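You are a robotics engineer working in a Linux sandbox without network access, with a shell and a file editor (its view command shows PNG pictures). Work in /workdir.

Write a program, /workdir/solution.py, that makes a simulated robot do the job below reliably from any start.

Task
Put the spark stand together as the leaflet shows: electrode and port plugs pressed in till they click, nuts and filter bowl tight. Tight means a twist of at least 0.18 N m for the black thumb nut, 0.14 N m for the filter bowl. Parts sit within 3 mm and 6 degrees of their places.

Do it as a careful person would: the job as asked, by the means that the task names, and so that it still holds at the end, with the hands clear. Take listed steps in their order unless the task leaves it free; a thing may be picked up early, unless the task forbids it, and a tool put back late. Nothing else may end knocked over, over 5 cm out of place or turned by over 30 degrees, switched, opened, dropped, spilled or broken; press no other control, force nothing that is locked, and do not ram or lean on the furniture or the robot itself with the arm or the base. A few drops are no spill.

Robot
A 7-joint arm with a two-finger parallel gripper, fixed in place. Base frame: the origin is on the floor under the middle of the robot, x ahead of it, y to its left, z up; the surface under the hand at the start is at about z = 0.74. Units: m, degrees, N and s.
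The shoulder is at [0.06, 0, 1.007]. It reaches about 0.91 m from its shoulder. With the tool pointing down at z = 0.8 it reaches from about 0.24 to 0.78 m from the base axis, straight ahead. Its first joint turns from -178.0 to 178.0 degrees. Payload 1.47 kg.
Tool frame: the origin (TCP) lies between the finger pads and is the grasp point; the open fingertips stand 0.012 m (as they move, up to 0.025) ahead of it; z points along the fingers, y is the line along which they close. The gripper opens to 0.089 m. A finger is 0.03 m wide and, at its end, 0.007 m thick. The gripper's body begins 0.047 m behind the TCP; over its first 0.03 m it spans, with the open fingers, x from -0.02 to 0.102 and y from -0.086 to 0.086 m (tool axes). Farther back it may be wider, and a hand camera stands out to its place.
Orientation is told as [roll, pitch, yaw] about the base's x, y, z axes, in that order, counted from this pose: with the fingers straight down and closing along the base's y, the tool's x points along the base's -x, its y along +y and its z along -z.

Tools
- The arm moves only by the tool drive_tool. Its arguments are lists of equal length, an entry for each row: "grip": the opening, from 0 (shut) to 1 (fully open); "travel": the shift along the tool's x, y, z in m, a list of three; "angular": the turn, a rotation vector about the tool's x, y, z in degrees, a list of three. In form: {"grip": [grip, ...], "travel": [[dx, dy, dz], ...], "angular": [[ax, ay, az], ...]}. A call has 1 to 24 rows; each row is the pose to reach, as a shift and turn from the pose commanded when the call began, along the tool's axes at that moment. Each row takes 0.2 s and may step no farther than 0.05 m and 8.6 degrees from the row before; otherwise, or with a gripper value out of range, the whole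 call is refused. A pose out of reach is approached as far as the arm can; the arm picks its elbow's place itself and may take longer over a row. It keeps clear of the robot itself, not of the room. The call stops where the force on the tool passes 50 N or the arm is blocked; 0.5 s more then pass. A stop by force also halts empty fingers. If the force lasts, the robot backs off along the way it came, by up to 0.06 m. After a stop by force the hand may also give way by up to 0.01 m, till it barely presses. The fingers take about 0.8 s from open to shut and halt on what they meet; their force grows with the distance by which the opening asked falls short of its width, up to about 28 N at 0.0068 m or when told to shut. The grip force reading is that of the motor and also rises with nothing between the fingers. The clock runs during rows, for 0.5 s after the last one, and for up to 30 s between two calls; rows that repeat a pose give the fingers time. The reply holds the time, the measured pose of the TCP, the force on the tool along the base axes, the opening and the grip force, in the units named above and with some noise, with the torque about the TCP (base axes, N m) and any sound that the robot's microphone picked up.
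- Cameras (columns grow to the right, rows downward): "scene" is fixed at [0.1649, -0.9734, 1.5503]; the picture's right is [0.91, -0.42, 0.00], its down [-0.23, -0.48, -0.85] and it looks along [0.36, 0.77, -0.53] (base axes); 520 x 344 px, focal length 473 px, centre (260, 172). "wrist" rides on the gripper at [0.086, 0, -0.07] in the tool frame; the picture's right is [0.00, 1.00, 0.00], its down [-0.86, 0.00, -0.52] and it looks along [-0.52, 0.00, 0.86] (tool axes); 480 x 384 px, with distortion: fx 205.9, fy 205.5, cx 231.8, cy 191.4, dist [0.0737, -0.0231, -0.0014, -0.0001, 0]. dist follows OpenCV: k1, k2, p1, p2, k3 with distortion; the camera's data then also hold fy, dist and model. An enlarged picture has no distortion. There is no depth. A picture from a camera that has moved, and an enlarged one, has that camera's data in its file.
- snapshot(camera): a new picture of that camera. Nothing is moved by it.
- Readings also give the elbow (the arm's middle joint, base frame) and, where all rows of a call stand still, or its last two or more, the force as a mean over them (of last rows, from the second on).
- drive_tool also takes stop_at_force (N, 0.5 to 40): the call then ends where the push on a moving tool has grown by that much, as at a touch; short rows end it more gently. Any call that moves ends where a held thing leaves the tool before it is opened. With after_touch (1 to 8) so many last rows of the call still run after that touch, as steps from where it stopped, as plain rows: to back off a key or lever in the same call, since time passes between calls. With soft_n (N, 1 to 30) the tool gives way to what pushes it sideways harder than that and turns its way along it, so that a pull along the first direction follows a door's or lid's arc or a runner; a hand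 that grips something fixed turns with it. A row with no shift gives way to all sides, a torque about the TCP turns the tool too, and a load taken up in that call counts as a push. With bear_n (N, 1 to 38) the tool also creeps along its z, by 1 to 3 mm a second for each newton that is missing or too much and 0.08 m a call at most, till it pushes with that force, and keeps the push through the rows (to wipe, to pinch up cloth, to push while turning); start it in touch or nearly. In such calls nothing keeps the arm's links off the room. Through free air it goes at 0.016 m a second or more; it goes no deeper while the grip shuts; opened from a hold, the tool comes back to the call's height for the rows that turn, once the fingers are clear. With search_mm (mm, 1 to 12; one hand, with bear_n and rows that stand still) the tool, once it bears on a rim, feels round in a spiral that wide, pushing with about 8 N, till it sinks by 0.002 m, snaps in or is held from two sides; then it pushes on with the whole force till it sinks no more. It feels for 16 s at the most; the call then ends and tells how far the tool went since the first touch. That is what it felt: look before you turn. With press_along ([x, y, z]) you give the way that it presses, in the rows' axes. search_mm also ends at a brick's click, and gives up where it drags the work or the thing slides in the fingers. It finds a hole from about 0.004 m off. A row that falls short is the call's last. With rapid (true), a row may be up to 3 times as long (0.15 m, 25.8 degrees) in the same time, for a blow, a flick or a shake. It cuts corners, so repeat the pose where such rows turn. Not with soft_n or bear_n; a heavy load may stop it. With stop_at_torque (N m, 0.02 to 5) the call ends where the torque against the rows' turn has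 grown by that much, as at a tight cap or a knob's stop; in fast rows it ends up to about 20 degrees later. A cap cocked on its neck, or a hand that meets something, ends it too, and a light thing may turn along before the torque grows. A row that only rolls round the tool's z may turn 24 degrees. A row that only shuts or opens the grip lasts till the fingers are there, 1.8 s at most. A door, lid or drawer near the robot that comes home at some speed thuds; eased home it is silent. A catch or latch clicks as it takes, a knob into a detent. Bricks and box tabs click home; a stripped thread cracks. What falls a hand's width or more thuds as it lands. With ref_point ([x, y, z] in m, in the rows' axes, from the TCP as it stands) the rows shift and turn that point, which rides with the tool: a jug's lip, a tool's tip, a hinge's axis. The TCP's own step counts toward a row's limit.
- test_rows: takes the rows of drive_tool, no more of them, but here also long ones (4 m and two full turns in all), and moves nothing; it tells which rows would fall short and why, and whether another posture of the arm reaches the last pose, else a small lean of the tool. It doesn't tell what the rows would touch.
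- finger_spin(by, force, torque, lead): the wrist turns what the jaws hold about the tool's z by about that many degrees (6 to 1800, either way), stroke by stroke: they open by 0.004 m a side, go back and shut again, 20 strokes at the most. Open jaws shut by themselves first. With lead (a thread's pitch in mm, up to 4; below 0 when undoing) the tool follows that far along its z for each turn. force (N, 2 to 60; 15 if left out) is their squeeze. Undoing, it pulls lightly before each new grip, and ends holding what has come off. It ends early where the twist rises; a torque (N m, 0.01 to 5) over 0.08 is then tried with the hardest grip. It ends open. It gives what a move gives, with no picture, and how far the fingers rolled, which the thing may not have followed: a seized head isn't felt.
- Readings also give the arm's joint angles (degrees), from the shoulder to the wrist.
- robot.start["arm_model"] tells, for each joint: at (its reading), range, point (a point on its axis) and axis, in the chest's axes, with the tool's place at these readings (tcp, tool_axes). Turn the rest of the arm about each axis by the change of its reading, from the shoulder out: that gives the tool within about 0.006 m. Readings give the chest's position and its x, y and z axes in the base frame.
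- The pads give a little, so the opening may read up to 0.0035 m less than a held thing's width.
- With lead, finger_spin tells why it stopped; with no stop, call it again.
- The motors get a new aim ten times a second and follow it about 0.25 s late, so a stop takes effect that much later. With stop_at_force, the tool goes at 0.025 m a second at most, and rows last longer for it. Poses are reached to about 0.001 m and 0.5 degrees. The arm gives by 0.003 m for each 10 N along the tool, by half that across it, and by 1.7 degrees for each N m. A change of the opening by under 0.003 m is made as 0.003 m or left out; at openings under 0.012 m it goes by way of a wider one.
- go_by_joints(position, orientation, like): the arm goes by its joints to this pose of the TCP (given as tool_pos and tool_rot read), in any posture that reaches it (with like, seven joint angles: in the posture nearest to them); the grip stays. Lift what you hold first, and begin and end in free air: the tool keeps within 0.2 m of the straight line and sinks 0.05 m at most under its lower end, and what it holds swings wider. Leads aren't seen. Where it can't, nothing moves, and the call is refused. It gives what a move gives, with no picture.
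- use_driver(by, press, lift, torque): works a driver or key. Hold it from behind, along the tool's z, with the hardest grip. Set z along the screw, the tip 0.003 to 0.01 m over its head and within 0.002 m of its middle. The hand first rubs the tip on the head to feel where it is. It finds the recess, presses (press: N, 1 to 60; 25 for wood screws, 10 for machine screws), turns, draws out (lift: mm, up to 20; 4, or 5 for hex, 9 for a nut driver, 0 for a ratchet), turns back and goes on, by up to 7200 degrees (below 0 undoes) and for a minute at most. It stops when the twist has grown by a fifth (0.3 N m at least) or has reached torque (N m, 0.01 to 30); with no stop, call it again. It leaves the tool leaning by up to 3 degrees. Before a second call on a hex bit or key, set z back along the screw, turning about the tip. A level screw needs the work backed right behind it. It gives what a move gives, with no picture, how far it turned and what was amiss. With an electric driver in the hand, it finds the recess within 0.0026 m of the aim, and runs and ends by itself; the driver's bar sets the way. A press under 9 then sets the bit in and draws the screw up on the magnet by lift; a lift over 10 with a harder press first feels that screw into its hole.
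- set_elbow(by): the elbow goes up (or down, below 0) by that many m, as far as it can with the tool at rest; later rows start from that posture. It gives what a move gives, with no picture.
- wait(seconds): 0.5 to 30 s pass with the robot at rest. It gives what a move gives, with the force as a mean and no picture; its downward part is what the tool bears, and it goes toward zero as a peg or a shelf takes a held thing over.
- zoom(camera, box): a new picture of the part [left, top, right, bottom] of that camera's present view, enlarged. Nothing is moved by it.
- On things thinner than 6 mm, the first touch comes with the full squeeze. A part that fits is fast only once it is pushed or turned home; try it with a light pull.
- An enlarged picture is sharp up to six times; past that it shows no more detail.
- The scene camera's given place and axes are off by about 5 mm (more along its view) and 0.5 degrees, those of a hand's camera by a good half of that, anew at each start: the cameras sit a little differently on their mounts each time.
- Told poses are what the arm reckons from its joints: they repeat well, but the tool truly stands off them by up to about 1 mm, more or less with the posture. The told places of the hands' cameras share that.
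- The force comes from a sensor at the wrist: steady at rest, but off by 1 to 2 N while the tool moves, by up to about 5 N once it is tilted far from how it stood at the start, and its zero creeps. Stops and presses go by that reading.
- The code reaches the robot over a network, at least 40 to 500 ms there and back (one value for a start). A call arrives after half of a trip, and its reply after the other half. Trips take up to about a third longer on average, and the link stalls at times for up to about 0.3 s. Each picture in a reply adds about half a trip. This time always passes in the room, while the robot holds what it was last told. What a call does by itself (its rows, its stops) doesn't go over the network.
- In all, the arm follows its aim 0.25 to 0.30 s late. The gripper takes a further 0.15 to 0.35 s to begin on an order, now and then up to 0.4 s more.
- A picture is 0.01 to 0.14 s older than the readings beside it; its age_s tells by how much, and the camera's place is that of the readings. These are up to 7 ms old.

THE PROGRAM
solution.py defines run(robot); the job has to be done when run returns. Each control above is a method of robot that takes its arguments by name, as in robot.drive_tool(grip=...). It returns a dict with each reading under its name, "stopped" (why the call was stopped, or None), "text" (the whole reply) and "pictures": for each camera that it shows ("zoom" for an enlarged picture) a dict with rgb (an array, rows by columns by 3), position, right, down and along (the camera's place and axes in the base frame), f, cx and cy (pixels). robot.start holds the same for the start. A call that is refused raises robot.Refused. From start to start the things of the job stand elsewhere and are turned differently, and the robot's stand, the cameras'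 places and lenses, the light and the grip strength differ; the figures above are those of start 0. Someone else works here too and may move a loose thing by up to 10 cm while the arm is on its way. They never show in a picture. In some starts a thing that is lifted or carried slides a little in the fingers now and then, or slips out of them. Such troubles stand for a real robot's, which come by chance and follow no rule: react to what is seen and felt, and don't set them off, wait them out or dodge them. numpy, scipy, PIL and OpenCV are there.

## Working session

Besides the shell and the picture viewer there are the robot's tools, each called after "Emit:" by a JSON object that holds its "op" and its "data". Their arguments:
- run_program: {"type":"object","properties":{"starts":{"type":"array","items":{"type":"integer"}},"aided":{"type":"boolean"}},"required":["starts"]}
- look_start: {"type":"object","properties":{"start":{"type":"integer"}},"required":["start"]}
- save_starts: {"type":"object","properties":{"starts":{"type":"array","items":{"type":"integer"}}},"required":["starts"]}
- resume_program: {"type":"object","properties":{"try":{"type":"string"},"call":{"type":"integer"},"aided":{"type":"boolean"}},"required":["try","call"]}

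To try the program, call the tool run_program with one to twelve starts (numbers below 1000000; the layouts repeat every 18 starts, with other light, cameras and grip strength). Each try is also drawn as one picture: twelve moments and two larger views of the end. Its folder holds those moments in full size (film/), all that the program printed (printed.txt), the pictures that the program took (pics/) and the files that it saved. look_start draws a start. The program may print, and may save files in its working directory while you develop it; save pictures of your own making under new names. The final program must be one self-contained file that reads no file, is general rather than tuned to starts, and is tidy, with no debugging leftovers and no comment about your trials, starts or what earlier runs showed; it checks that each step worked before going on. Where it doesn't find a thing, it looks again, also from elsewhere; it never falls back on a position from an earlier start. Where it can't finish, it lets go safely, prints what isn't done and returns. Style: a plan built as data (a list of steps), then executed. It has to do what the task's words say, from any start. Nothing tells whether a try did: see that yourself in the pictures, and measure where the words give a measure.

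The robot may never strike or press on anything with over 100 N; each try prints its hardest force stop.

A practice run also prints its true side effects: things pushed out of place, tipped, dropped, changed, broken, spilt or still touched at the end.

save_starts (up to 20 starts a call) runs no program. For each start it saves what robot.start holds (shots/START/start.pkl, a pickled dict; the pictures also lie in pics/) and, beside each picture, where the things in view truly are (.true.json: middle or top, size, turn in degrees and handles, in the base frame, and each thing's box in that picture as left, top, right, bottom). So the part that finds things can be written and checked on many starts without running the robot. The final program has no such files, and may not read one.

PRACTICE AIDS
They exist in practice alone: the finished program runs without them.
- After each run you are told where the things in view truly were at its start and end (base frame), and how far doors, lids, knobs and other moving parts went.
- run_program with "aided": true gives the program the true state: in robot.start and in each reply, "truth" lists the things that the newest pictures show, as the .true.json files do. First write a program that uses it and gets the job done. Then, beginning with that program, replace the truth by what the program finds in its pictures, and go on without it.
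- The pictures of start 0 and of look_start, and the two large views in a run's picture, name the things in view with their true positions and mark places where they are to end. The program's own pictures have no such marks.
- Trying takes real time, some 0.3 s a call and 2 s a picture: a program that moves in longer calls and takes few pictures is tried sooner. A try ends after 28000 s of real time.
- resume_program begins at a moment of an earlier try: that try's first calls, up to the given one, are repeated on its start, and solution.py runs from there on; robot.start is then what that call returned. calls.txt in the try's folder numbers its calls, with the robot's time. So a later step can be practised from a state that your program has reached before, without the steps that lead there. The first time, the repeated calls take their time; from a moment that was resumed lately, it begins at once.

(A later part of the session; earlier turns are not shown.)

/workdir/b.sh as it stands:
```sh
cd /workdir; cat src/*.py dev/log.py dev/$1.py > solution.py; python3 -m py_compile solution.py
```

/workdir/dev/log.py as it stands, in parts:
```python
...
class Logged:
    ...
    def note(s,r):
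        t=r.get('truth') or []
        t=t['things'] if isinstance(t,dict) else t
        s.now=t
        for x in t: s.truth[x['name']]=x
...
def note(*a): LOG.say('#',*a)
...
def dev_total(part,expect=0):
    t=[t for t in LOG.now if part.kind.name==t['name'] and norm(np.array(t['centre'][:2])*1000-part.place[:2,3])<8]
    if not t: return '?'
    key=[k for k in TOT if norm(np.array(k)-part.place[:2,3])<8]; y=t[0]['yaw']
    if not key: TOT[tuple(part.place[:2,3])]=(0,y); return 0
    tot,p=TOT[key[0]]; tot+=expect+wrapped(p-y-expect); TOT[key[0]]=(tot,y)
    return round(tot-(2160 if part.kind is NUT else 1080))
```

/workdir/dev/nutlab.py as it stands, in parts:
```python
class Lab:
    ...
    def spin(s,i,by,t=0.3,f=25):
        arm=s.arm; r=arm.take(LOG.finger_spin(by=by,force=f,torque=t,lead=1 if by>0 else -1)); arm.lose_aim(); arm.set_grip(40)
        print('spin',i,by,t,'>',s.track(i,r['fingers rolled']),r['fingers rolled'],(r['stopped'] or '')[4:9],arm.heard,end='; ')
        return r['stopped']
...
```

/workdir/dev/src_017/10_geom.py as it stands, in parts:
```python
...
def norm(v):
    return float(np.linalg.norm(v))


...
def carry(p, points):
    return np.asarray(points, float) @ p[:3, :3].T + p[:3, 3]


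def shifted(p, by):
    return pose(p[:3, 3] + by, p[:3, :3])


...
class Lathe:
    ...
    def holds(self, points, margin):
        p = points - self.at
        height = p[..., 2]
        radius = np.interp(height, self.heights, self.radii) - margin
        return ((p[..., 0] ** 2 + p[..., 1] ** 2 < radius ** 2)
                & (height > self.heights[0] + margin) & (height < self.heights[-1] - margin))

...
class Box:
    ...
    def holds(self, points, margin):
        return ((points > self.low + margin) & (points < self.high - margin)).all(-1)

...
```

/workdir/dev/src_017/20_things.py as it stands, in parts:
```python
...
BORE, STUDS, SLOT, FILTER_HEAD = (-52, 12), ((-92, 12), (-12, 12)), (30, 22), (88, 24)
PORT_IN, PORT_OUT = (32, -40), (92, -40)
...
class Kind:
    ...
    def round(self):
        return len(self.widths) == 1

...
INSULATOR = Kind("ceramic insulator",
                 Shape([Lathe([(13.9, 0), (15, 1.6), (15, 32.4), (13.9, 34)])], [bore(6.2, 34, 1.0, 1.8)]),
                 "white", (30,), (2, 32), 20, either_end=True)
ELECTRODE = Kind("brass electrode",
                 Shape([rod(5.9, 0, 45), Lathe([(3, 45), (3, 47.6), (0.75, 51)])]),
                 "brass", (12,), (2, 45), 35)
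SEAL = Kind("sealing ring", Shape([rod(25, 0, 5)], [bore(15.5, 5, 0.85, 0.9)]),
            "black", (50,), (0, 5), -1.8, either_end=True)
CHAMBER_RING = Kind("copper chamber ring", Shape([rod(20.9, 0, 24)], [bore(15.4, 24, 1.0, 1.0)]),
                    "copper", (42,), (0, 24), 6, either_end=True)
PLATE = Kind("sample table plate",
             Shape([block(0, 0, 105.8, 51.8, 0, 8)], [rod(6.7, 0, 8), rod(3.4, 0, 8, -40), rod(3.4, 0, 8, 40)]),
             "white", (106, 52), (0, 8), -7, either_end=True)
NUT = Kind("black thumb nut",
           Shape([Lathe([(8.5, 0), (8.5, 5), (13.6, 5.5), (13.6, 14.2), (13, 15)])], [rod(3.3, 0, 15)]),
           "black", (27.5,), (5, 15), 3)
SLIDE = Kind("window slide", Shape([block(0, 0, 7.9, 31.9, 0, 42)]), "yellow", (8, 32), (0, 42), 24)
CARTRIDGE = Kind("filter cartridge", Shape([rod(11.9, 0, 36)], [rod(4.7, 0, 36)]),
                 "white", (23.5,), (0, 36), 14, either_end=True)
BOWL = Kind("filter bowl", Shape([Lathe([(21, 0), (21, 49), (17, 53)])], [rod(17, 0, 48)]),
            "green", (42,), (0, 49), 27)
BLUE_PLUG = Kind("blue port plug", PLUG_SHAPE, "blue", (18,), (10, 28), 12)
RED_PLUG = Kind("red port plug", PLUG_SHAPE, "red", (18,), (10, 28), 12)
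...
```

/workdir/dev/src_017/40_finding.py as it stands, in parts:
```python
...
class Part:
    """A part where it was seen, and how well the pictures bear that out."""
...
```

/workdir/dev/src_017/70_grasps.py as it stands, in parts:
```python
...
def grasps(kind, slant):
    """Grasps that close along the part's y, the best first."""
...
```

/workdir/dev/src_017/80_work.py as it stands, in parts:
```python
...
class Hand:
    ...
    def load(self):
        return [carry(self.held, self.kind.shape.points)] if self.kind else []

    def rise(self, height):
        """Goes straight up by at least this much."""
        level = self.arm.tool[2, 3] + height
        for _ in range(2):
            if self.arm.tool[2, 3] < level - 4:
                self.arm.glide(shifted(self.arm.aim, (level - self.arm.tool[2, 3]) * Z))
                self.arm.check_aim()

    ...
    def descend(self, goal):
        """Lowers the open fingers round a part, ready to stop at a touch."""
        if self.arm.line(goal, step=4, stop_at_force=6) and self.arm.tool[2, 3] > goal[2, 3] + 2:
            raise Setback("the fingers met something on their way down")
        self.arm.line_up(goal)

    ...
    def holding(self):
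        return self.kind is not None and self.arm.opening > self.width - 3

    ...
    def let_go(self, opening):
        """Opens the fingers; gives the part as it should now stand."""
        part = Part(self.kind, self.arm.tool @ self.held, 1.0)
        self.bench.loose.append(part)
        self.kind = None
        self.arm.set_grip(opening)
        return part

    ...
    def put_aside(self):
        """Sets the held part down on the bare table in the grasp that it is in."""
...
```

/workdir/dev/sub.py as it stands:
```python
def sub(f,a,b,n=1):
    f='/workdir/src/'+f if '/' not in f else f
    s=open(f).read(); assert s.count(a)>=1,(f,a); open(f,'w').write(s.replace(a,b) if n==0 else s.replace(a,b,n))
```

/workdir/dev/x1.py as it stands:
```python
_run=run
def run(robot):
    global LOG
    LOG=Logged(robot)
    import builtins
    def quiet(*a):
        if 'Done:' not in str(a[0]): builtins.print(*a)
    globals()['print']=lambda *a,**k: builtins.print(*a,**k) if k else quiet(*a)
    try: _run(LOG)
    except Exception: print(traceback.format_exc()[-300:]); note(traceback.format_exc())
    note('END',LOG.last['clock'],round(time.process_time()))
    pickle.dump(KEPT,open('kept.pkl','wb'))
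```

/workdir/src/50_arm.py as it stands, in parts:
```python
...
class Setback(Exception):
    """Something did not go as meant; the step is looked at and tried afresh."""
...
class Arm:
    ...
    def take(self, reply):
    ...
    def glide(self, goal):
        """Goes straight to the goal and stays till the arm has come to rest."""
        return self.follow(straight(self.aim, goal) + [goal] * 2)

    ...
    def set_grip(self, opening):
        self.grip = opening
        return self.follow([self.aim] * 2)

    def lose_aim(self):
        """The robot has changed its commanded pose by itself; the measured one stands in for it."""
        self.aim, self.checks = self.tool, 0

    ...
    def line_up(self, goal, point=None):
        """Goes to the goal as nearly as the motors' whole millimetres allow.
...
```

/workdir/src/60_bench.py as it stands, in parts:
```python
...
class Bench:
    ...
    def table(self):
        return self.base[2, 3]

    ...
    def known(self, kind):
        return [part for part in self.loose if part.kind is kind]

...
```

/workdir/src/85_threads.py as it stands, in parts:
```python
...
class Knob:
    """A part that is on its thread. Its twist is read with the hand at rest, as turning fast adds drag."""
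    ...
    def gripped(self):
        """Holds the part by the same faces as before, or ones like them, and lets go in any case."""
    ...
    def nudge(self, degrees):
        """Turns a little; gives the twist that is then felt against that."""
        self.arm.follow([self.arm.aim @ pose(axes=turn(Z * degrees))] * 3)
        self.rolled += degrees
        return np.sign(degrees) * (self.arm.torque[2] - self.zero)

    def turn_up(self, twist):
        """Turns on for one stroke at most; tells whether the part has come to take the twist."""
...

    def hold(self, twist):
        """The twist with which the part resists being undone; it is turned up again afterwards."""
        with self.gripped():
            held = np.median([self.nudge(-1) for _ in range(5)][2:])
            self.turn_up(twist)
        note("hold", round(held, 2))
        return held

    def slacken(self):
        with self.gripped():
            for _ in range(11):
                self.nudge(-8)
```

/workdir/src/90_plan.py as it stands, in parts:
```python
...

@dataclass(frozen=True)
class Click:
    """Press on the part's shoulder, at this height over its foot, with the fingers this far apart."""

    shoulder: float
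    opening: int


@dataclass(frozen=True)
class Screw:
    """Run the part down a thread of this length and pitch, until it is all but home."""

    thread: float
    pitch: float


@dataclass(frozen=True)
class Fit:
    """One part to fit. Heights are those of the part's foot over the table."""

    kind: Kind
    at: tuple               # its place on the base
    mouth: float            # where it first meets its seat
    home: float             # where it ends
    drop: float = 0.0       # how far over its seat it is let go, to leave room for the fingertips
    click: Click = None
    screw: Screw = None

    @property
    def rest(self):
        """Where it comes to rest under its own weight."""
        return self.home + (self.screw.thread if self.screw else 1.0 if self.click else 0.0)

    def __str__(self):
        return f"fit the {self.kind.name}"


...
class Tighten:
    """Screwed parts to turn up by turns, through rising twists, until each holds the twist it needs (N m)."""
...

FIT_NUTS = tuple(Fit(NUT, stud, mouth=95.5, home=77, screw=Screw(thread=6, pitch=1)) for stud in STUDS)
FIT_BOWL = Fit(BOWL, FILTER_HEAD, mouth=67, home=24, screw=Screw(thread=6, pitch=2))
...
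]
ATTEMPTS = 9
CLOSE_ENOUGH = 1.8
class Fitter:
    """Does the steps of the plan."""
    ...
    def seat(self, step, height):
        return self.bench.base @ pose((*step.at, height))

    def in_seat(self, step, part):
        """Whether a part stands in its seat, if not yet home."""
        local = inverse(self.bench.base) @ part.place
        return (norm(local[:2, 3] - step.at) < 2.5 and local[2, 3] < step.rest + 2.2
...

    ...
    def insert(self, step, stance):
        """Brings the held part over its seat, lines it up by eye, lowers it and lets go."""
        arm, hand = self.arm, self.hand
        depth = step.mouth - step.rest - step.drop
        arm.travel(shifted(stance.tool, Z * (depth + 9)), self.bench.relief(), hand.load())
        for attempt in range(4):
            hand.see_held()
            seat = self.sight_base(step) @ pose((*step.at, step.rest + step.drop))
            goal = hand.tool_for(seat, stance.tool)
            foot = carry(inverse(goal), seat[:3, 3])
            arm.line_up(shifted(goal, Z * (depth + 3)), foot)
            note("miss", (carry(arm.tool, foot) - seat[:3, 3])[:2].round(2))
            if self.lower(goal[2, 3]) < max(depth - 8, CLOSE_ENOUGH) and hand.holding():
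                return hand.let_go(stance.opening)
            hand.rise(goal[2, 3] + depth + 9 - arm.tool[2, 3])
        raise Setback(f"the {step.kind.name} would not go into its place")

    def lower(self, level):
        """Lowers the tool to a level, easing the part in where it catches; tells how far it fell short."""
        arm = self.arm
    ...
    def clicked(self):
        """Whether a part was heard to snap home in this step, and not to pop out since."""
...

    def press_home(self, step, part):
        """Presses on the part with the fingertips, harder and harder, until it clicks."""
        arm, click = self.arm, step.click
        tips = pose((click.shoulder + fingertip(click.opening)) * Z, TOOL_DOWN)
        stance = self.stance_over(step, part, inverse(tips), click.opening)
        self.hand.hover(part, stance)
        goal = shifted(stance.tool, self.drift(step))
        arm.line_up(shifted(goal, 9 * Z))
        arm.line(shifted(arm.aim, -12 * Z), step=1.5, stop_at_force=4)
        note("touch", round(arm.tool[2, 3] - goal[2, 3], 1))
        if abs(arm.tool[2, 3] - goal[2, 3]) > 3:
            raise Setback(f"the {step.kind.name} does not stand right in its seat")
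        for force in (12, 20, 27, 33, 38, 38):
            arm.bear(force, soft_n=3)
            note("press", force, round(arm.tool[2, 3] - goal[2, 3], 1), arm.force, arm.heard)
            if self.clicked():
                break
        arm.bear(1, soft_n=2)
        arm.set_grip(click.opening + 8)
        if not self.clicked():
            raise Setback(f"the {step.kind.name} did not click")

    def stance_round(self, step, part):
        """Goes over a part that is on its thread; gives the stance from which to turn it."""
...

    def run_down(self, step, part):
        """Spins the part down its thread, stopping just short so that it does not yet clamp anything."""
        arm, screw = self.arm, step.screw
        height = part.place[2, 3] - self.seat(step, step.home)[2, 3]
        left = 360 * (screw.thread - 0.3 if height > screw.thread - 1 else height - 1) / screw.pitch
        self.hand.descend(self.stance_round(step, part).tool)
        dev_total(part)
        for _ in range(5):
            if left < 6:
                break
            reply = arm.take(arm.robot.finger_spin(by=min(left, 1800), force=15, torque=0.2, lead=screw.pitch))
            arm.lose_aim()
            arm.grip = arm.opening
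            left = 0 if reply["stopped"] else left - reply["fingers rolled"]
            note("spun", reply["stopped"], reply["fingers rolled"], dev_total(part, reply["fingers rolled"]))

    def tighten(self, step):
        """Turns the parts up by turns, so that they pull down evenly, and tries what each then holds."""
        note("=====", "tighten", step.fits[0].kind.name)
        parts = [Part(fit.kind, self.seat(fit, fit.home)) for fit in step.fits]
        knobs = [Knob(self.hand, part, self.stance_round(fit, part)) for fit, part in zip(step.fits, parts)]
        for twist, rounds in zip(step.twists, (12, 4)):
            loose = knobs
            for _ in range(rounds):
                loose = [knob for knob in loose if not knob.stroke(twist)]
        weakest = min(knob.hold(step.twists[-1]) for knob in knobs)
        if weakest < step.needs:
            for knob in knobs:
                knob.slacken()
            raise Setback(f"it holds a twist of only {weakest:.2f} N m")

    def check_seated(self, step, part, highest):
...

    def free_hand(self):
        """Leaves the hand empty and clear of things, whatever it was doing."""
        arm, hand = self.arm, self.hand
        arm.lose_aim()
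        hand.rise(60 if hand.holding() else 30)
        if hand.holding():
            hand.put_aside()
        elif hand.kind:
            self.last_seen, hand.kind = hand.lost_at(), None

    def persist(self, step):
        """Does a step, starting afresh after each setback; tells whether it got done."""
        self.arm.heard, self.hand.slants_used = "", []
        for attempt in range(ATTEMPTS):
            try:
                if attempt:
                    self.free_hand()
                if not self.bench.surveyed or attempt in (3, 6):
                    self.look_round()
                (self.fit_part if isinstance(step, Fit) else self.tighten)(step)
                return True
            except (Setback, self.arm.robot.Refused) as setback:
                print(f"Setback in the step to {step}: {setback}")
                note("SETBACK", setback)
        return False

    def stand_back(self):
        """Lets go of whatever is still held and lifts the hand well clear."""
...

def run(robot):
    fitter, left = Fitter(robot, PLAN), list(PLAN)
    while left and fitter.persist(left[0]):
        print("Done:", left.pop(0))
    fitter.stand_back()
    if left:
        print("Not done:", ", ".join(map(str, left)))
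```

View /workdir/dev/z.png

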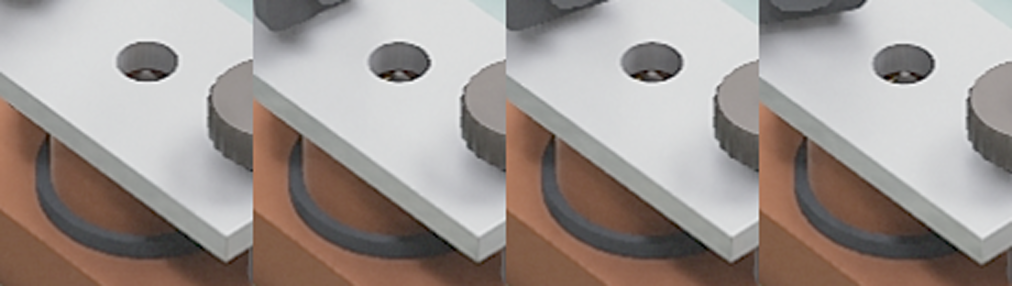

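```bash
cd /workdir; rm -rf dev/src_032; cp -r src dev/src_032; cat dev/sub.py; python3 - <<'EOF'
exec(open('dev/sub.py').read())
sub('85_threads.py','''    def hold(self, twist):
        """The twist with which the part resists being undone; it is turned up again afterwards."""
        with self.gripped():
            held = np.median([self.nudge(-1) for _ in range(5)][2:])
            self.turn_up(twist)
        note("hold", round(held, 2))
        return held
''','''    def holds(self, needed, twist):
        """Whether the part resists being undone with the needed twist; it is turned up again afterwards."""
        with self.gripped():
            felt, firm = [], False
            while len(felt) < 14 and not firm:
                felt.append(self.nudge(-1))
                firm = sum(value > needed + 0.02 for value in felt) >= 2
            self.turn_up(twist)
        note("hold", firm, np.rint(np.array(felt) * 100).astype(int))
        return firm
''')
sub('90_plan.py','''        weakest = min(knob.hold(step.twists[-1]) for knob in knobs)
        if weakest < step.needs:
            for knob in knobs:
                knob.slacken()
            raise Setback(f"it holds a twist of only {weakest:.2f} N m")
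''','''        if not all(knob.holds(step.needs, step.twists[-1]) for knob in knobs):
            for knob in knobs:
                knob.slacken()
            raise Setback(f"a twist of {step.needs} N m is not held")
''')
sub('90_plan.py','''    """Run the part down a thread of this length and pitch, until it is all but home."""

    thread: float
    pitch: float
''','''    """Run the part down a thread of this length and pitch, until it is this far short of home."""

    thread: float
    pitch: float
    short: float
''')
sub('90_plan.py','''(screw.thread - 0.3 if''','''(screw.thread - screw.short if''')
sub('90_plan.py','''    click: Click = None
''','''    push: tuple = None      # a sideways push on the base that takes up its play before it is let go
    click: Click = None
''')
a=open('src/90_plan.py').read(); i=a.index('FIT_NUTS = '); j=a.index('ATTEMPTS = ')
a=a[:i]+'''@dataclass(frozen=True)
class TakeOff:
    """A fitted part to take off again and put aside."""

    fit: Fit

    def __str__(self):
        return f"take off the {self.fit.kind.name}"


# The nuts drag the plate sideways as they bite, the way that the leading one turns, and the ring under it
# would then lever the electrode out. So the first nut leads, and the plate is set on that side beforehand.
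FIT_NUTS = (Fit(NUT, STUDS[0], mouth=95.5, home=77, screw=Screw(thread=6, pitch=1, short=0.3)),
            Fit(NUT, STUDS[1], mouth=95.5, home=77, screw=Screw(thread=6, pitch=1, short=0.38)))
FIT_ELECTRODE = Fit(ELECTRODE, BORE, mouth=56, home=23, click=Click(shoulder=45, opening=8))
FIT_BOWL = Fit(BOWL, FILTER_HEAD, mouth=67, home=24, screw=Screw(thread=6, pitch=2, short=0.3))
CLOSE_CHAMBER = [
    Fit(CHAMBER_RING, BORE, mouth=56, home=45),
    Fit(PLATE, BORE, mouth=95.5, home=69, push=(0, -2)),
    *FIT_NUTS,
    Tighten(FIT_NUTS, twists=(0.1, 0.35), needs=0.18),
]
PLAN = [
    Fit(INSULATOR, BORE, mouth=40, home=22),
    FIT_ELECTRODE,
    Fit(SEAL, BORE, mouth=56, home=40, drop=3),
    *CLOSE_CHAMBER,
    Fit(SLIDE, SLOT, mouth=36, home=18),
    Fit(CARTRIDGE, FILTER_HEAD, mouth=43, home=31),
    FIT_BOWL,
    Tighten((FIT_BOWL,), twists=(0.24,), needs=0.14),
    Fit(BLUE_PLUG, PORT_IN, mouth=28.2, home=18, click=Click(shoulder=28, opening=0)),
    Fit(RED_PLUG, PORT_OUT, mouth=28.2, home=18, click=Click(shoulder=28, opening=0)),
]
REWORKS = 3
'''+a[j:]
open('src/90_plan.py','w').write(a)
sub('90_plan.py','''and hand.holding():
                return hand.let_go(stance.opening)
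''','''and hand.holding():
                if step.push:
                    for move in (2 * Z, self.bench.base[:3, :2] @ step.push, -2 * Z):
                        arm.glide(shifted(arm.aim, move))
                        note("push", arm.force)
                return hand.let_go(stance.opening)
''')
sub('90_plan.py','''        arm.set_grip(click.opening + 8)
        if not self.clicked():''','''        arm.set_grip(click.opening + 8)
        self.hand.rise(20)
        if not self.clicked():''')
sub('90_plan.py','''        self.hand.descend(self.stance_round(step, part).tool)
        dev_total(part)
        for _ in range(5):
            if left < 6:
                break
            reply = arm.take(arm.robot.finger_spin(by=min(left, 1800), force=15, torque=0.2, lead=screw.pitch))
            arm.lose_aim()
            arm.grip = arm.opening
            left = 0 if reply["stopped"] else left - reply["fingers rolled"]
            note("spun", reply["stopped"], reply["fingers rolled"], dev_total(part, reply["fingers rolled"]))
''','''        self.hand.descend(self.stance_round(step, part).tool)
        dev_total(part)
        self.arm.spin(max(left, 0), screw.pitch, torque=0.2)
        note("spun", dev_total(part, left))

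    def run_up(self, step, part):
        """Undoes a part till it rests loose on the start of its thread."""
        screw, stance = step.screw, self.stance_round(step, part)
        Knob(self.hand, part, stance).slacken()
        self.arm.line_up(stance.tool)
        self.arm.spin(-360 * (screw.thread + 1) / screw.pitch, screw.pitch, torque=0.5)
        self.arm.set_grip(stance.opening)
        part.place = self.seat(step, step.rest)
''')
sub('90_plan.py','''        arm, screw = self.arm, step.screw
        height =''','''        screw = step.screw
        height =''')
sub('50_arm.py','''    def lose_aim(self):''','''    def spin(self, degrees, pitch, torque):
        """Turns what stands between the fingers along its thread, that far or until the twist rises."""
        sense, left = math.copysign(1, degrees), abs(degrees)
        for _ in range(6):
            if left < 6:
                break
            reply = self.take(self.robot.finger_spin(by=sense * min(left, 1800), force=15, torque=torque,
                                                     lead=sense * pitch))
            self.lose_aim()
            self.grip = self.opening
            left = 0 if reply["stopped"] else left - abs(reply["fingers rolled"])

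    def lose_aim(self):''')
sub('90_plan.py','''    def free_hand(self):''','''    def take_off(self, step):
        """Takes a part out of its seat, if it is still there, and stands it on the table."""
        fit = step.fit
        note("=====", "off", fit.kind.name)
        for part in self.bench.known(fit.kind):
            if self.in_seat(fit, part):
                if fit.screw and part.place[2, 3] < self.seat(fit, fit.rest - 1)[2, 3]:
                    self.run_up(fit, part)
                grasp = grasps(fit.kind, 0)[0]
                self.hand.take(part, grasp, self.stance_round(fit, part))
                self.hand.put_aside()

    def rework(self, done):
        """The steps that open the chamber, press the electrode in anew and close the chamber again."""
        closing = [step for step in CLOSE_CHAMBER if step in done]
        fits = [step for step in closing if isinstance(step, Fit)]
        for fit in [FIT_ELECTRODE] + fits:
            self.bench.fitted = [part for part in self.bench.fitted
                                 if part.kind is not fit.kind or norm(part.place[:2, 3] - fit.at) > 1]
            self.bench.loose.append(Part(fit.kind, self.seat(fit, fit.home), 1.0))
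            self.bench.wanted.append(fit.kind)
        return [TakeOff(fit) for fit in reversed(fits)] + [FIT_ELECTRODE] + closing

    def free_hand(self):''')
sub('90_plan.py','''                (self.fit_part if isinstance(step, Fit) else self.tighten)(step)
''','''                {Fit: self.fit_part, Tighten: self.tighten, TakeOff: self.take_off}[type(step)](step)
''')
sub('90_plan.py','''    def press_home(self, step, part):''','''    def popped(self):
        """Whether a part was heard to pop out in this step, and not to snap home since."""
        return self.arm.heard.rfind("pop") > self.arm.heard.rfind("snap")

    def press_home(self, step, part):''')
a=open('src/90_plan.py').read(); i=a.index('def run(robot)')
a=a[:i]+'''def run(robot):
    fitter, left, done, reworks = Fitter(robot, PLAN), list(PLAN), [], 0
    while left and fitter.persist(left[0]):
        done.append(left.pop(0))
        print("Done:", done[-1])
        if fitter.popped() and FIT_ELECTRODE in done:
            print("The electrode was heard to pop out.")
            left = fitter.rework(done) + left
            done, reworks = [step for step in done if step not in left], reworks + 1
            if reworks > REWORKS:
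                break
    fitter.stand_back()
    if left:
        print("Not done:", ", ".join(map(str, left)))
'''
open('src/90_plan.py','w').write(a)
EOF
grep -n -A22 '^class Part' src/*.py | cut -d- -f3- | head -40; grep -n 'fingers rolled' runs/032_start36/log.txt | head -2 | cut -c1-330
```

```text
def sub(f,a,b,n=1):
    f='/workdir/src/'+f if '/' not in f else f
    s=open(f).read(); assert s.count(a)>=1,(f,a); open(f,'w').write(s.replace(a,b) if n==0 else s.replace(a,b,n))
src/40_finding.py:91:class Part:
    """A part where it was seen, and how well the pictures bear that out."""

    kind: Kind
    place: np.ndarray
    merit: float = 0.0

    @property
    def middle(self):
        return carry(self.place, self.kind.shape.middle)

    @property
    def tilt(self):
        return angle_between(self.place[:3, 2], Z)


@functools.lru_cache(maxsize=None)
def attitudes(kind):
    """The ways a part may rest, as rotations."""
    if not kind.round:
        tilts = (0 * Y, 25 * Y, -25 * Y, 30 * X, -30 * X) if kind is PLATE else (0 * Y, 90 * Y, 55 * Y, -55 * Y, 90 * X)
        return [turn(Z * yaw) @ turn(tilt) for tilt in tilts for yaw in range(0, 180, 10)]
    rings = [(0, 360), (28, 45), (58, 24), (90, 20)]
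259:193 449.2 finge {'by': 1800, 'force': 15, 'torque': 0.2, 'lead': 1} -> [660.5, 101.8, 848.2] [-1.0, 0.2, 12.2] F[-1.3, 0.1, 1.13] T[-0.04, -0.21, 0.02] o41.6 g0.1 q[33, 37, -29, 90, 19, 58, 166] {'fingers rolled': 1080.0, 'strokes': 7}
261:194 510.9 finge {'by': 972.0, 'force': 15, 'torque': 0.2, 'lead': 1} -> [661.0, 101.1, 845.5] [0.0, 0.3, 12.1] F[-1.26, 0.24, 1.06] T[-0.05, -0.19, 0.0] o41.1 g0.1 q[32, 38, -28, 90, 20, 58, 166] {'fingers rolled': 900.0, 'strokes': 6}
```

```bash
cd /workdir; cat > dev/x10.py <<'EOF'
_tighten=Fitter.tighten; ZOOMS=[]; FORCED=[]
def _zoom(self):
    c=LOG.start['pictures']['scene']; d=carry(self.bench.base,(*BORE,60))/1000-np.array(c['position']); z=d@c['along']
    p=np.array([d@c['right'],d@c['down']])/z*c['f']+(c['cx'],c['cy']); w=np.array([43,28.5])
    self.hand.rise(40)
    try: ZOOMS.append((LOG.zoom(camera='scene',box=[*(p-w),*(p+w)])['pictures']['zoom']['rgb'],z*1000/c['f']*86/520))
    except Exception as e: note('nozoom',e)
    pickle.dump(ZOOMS,open('zooms.pkl','wb'))
def tighten(self,step):
    if len(step.fits)==2: _zoom(self)
    _tighten(self,step)
    if len(step.fits)==2:
        _zoom(self)
        if not FORCED and round(LOG.start['joint angles'][1]*10)%3==0: FORCED.append(1); self.arm.heard+='pop'; note('FORCED')
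Fitter.tighten=tighten
_press=Fitter.press_home
def press(self,step,part):
    if FORCED and step.kind is ELECTRODE: self.arm.heard+='snap'
    _press(self,step,part)
Fitter.press_home=press
EOF
cat dev/x1.py >> dev/x10.py; sh b.sh x10; python3 - <<'EOF'
import pickle,glob
for s in (36,37):
    print(s,open(f'/workdir/runs/032_start{s}/log.txt').readline()[-60:])
import numpy as np
print([(d.split('/')[-2],round(pickle.load(open(d,'rb'))['joint angles'][1]*10)%3) for d in sorted(glob.glob('/workdir/shots/*/start.pkl'))])
EOF
python3 -c "import solution"; grep -n -B1 '^class Part' src/40_finding.py
```

```text
36 .01, -0.04, 0.0] o88.9 g0.0 q[-2, -34, 2, 132, 6, 56, -10] 

37 7, -0.03, -0.02] o88.8 g0.0 q[-5, -34, 3, 132, 7, 56, -11] 

[('0', 0), ('1', 2), ('10', 2), ('11', 0), ('12', 1), ('13', 2), ('14', 2), ('15', 1), ('16', 2), ('17', 1), ('2', 1), ('3', 1), ('4', 1), ('5', 0), ('6', 1), ('7', 0), ('8', 1), ('9', 2)]
90-@dataclass(eq=False)
91:class Part:
```

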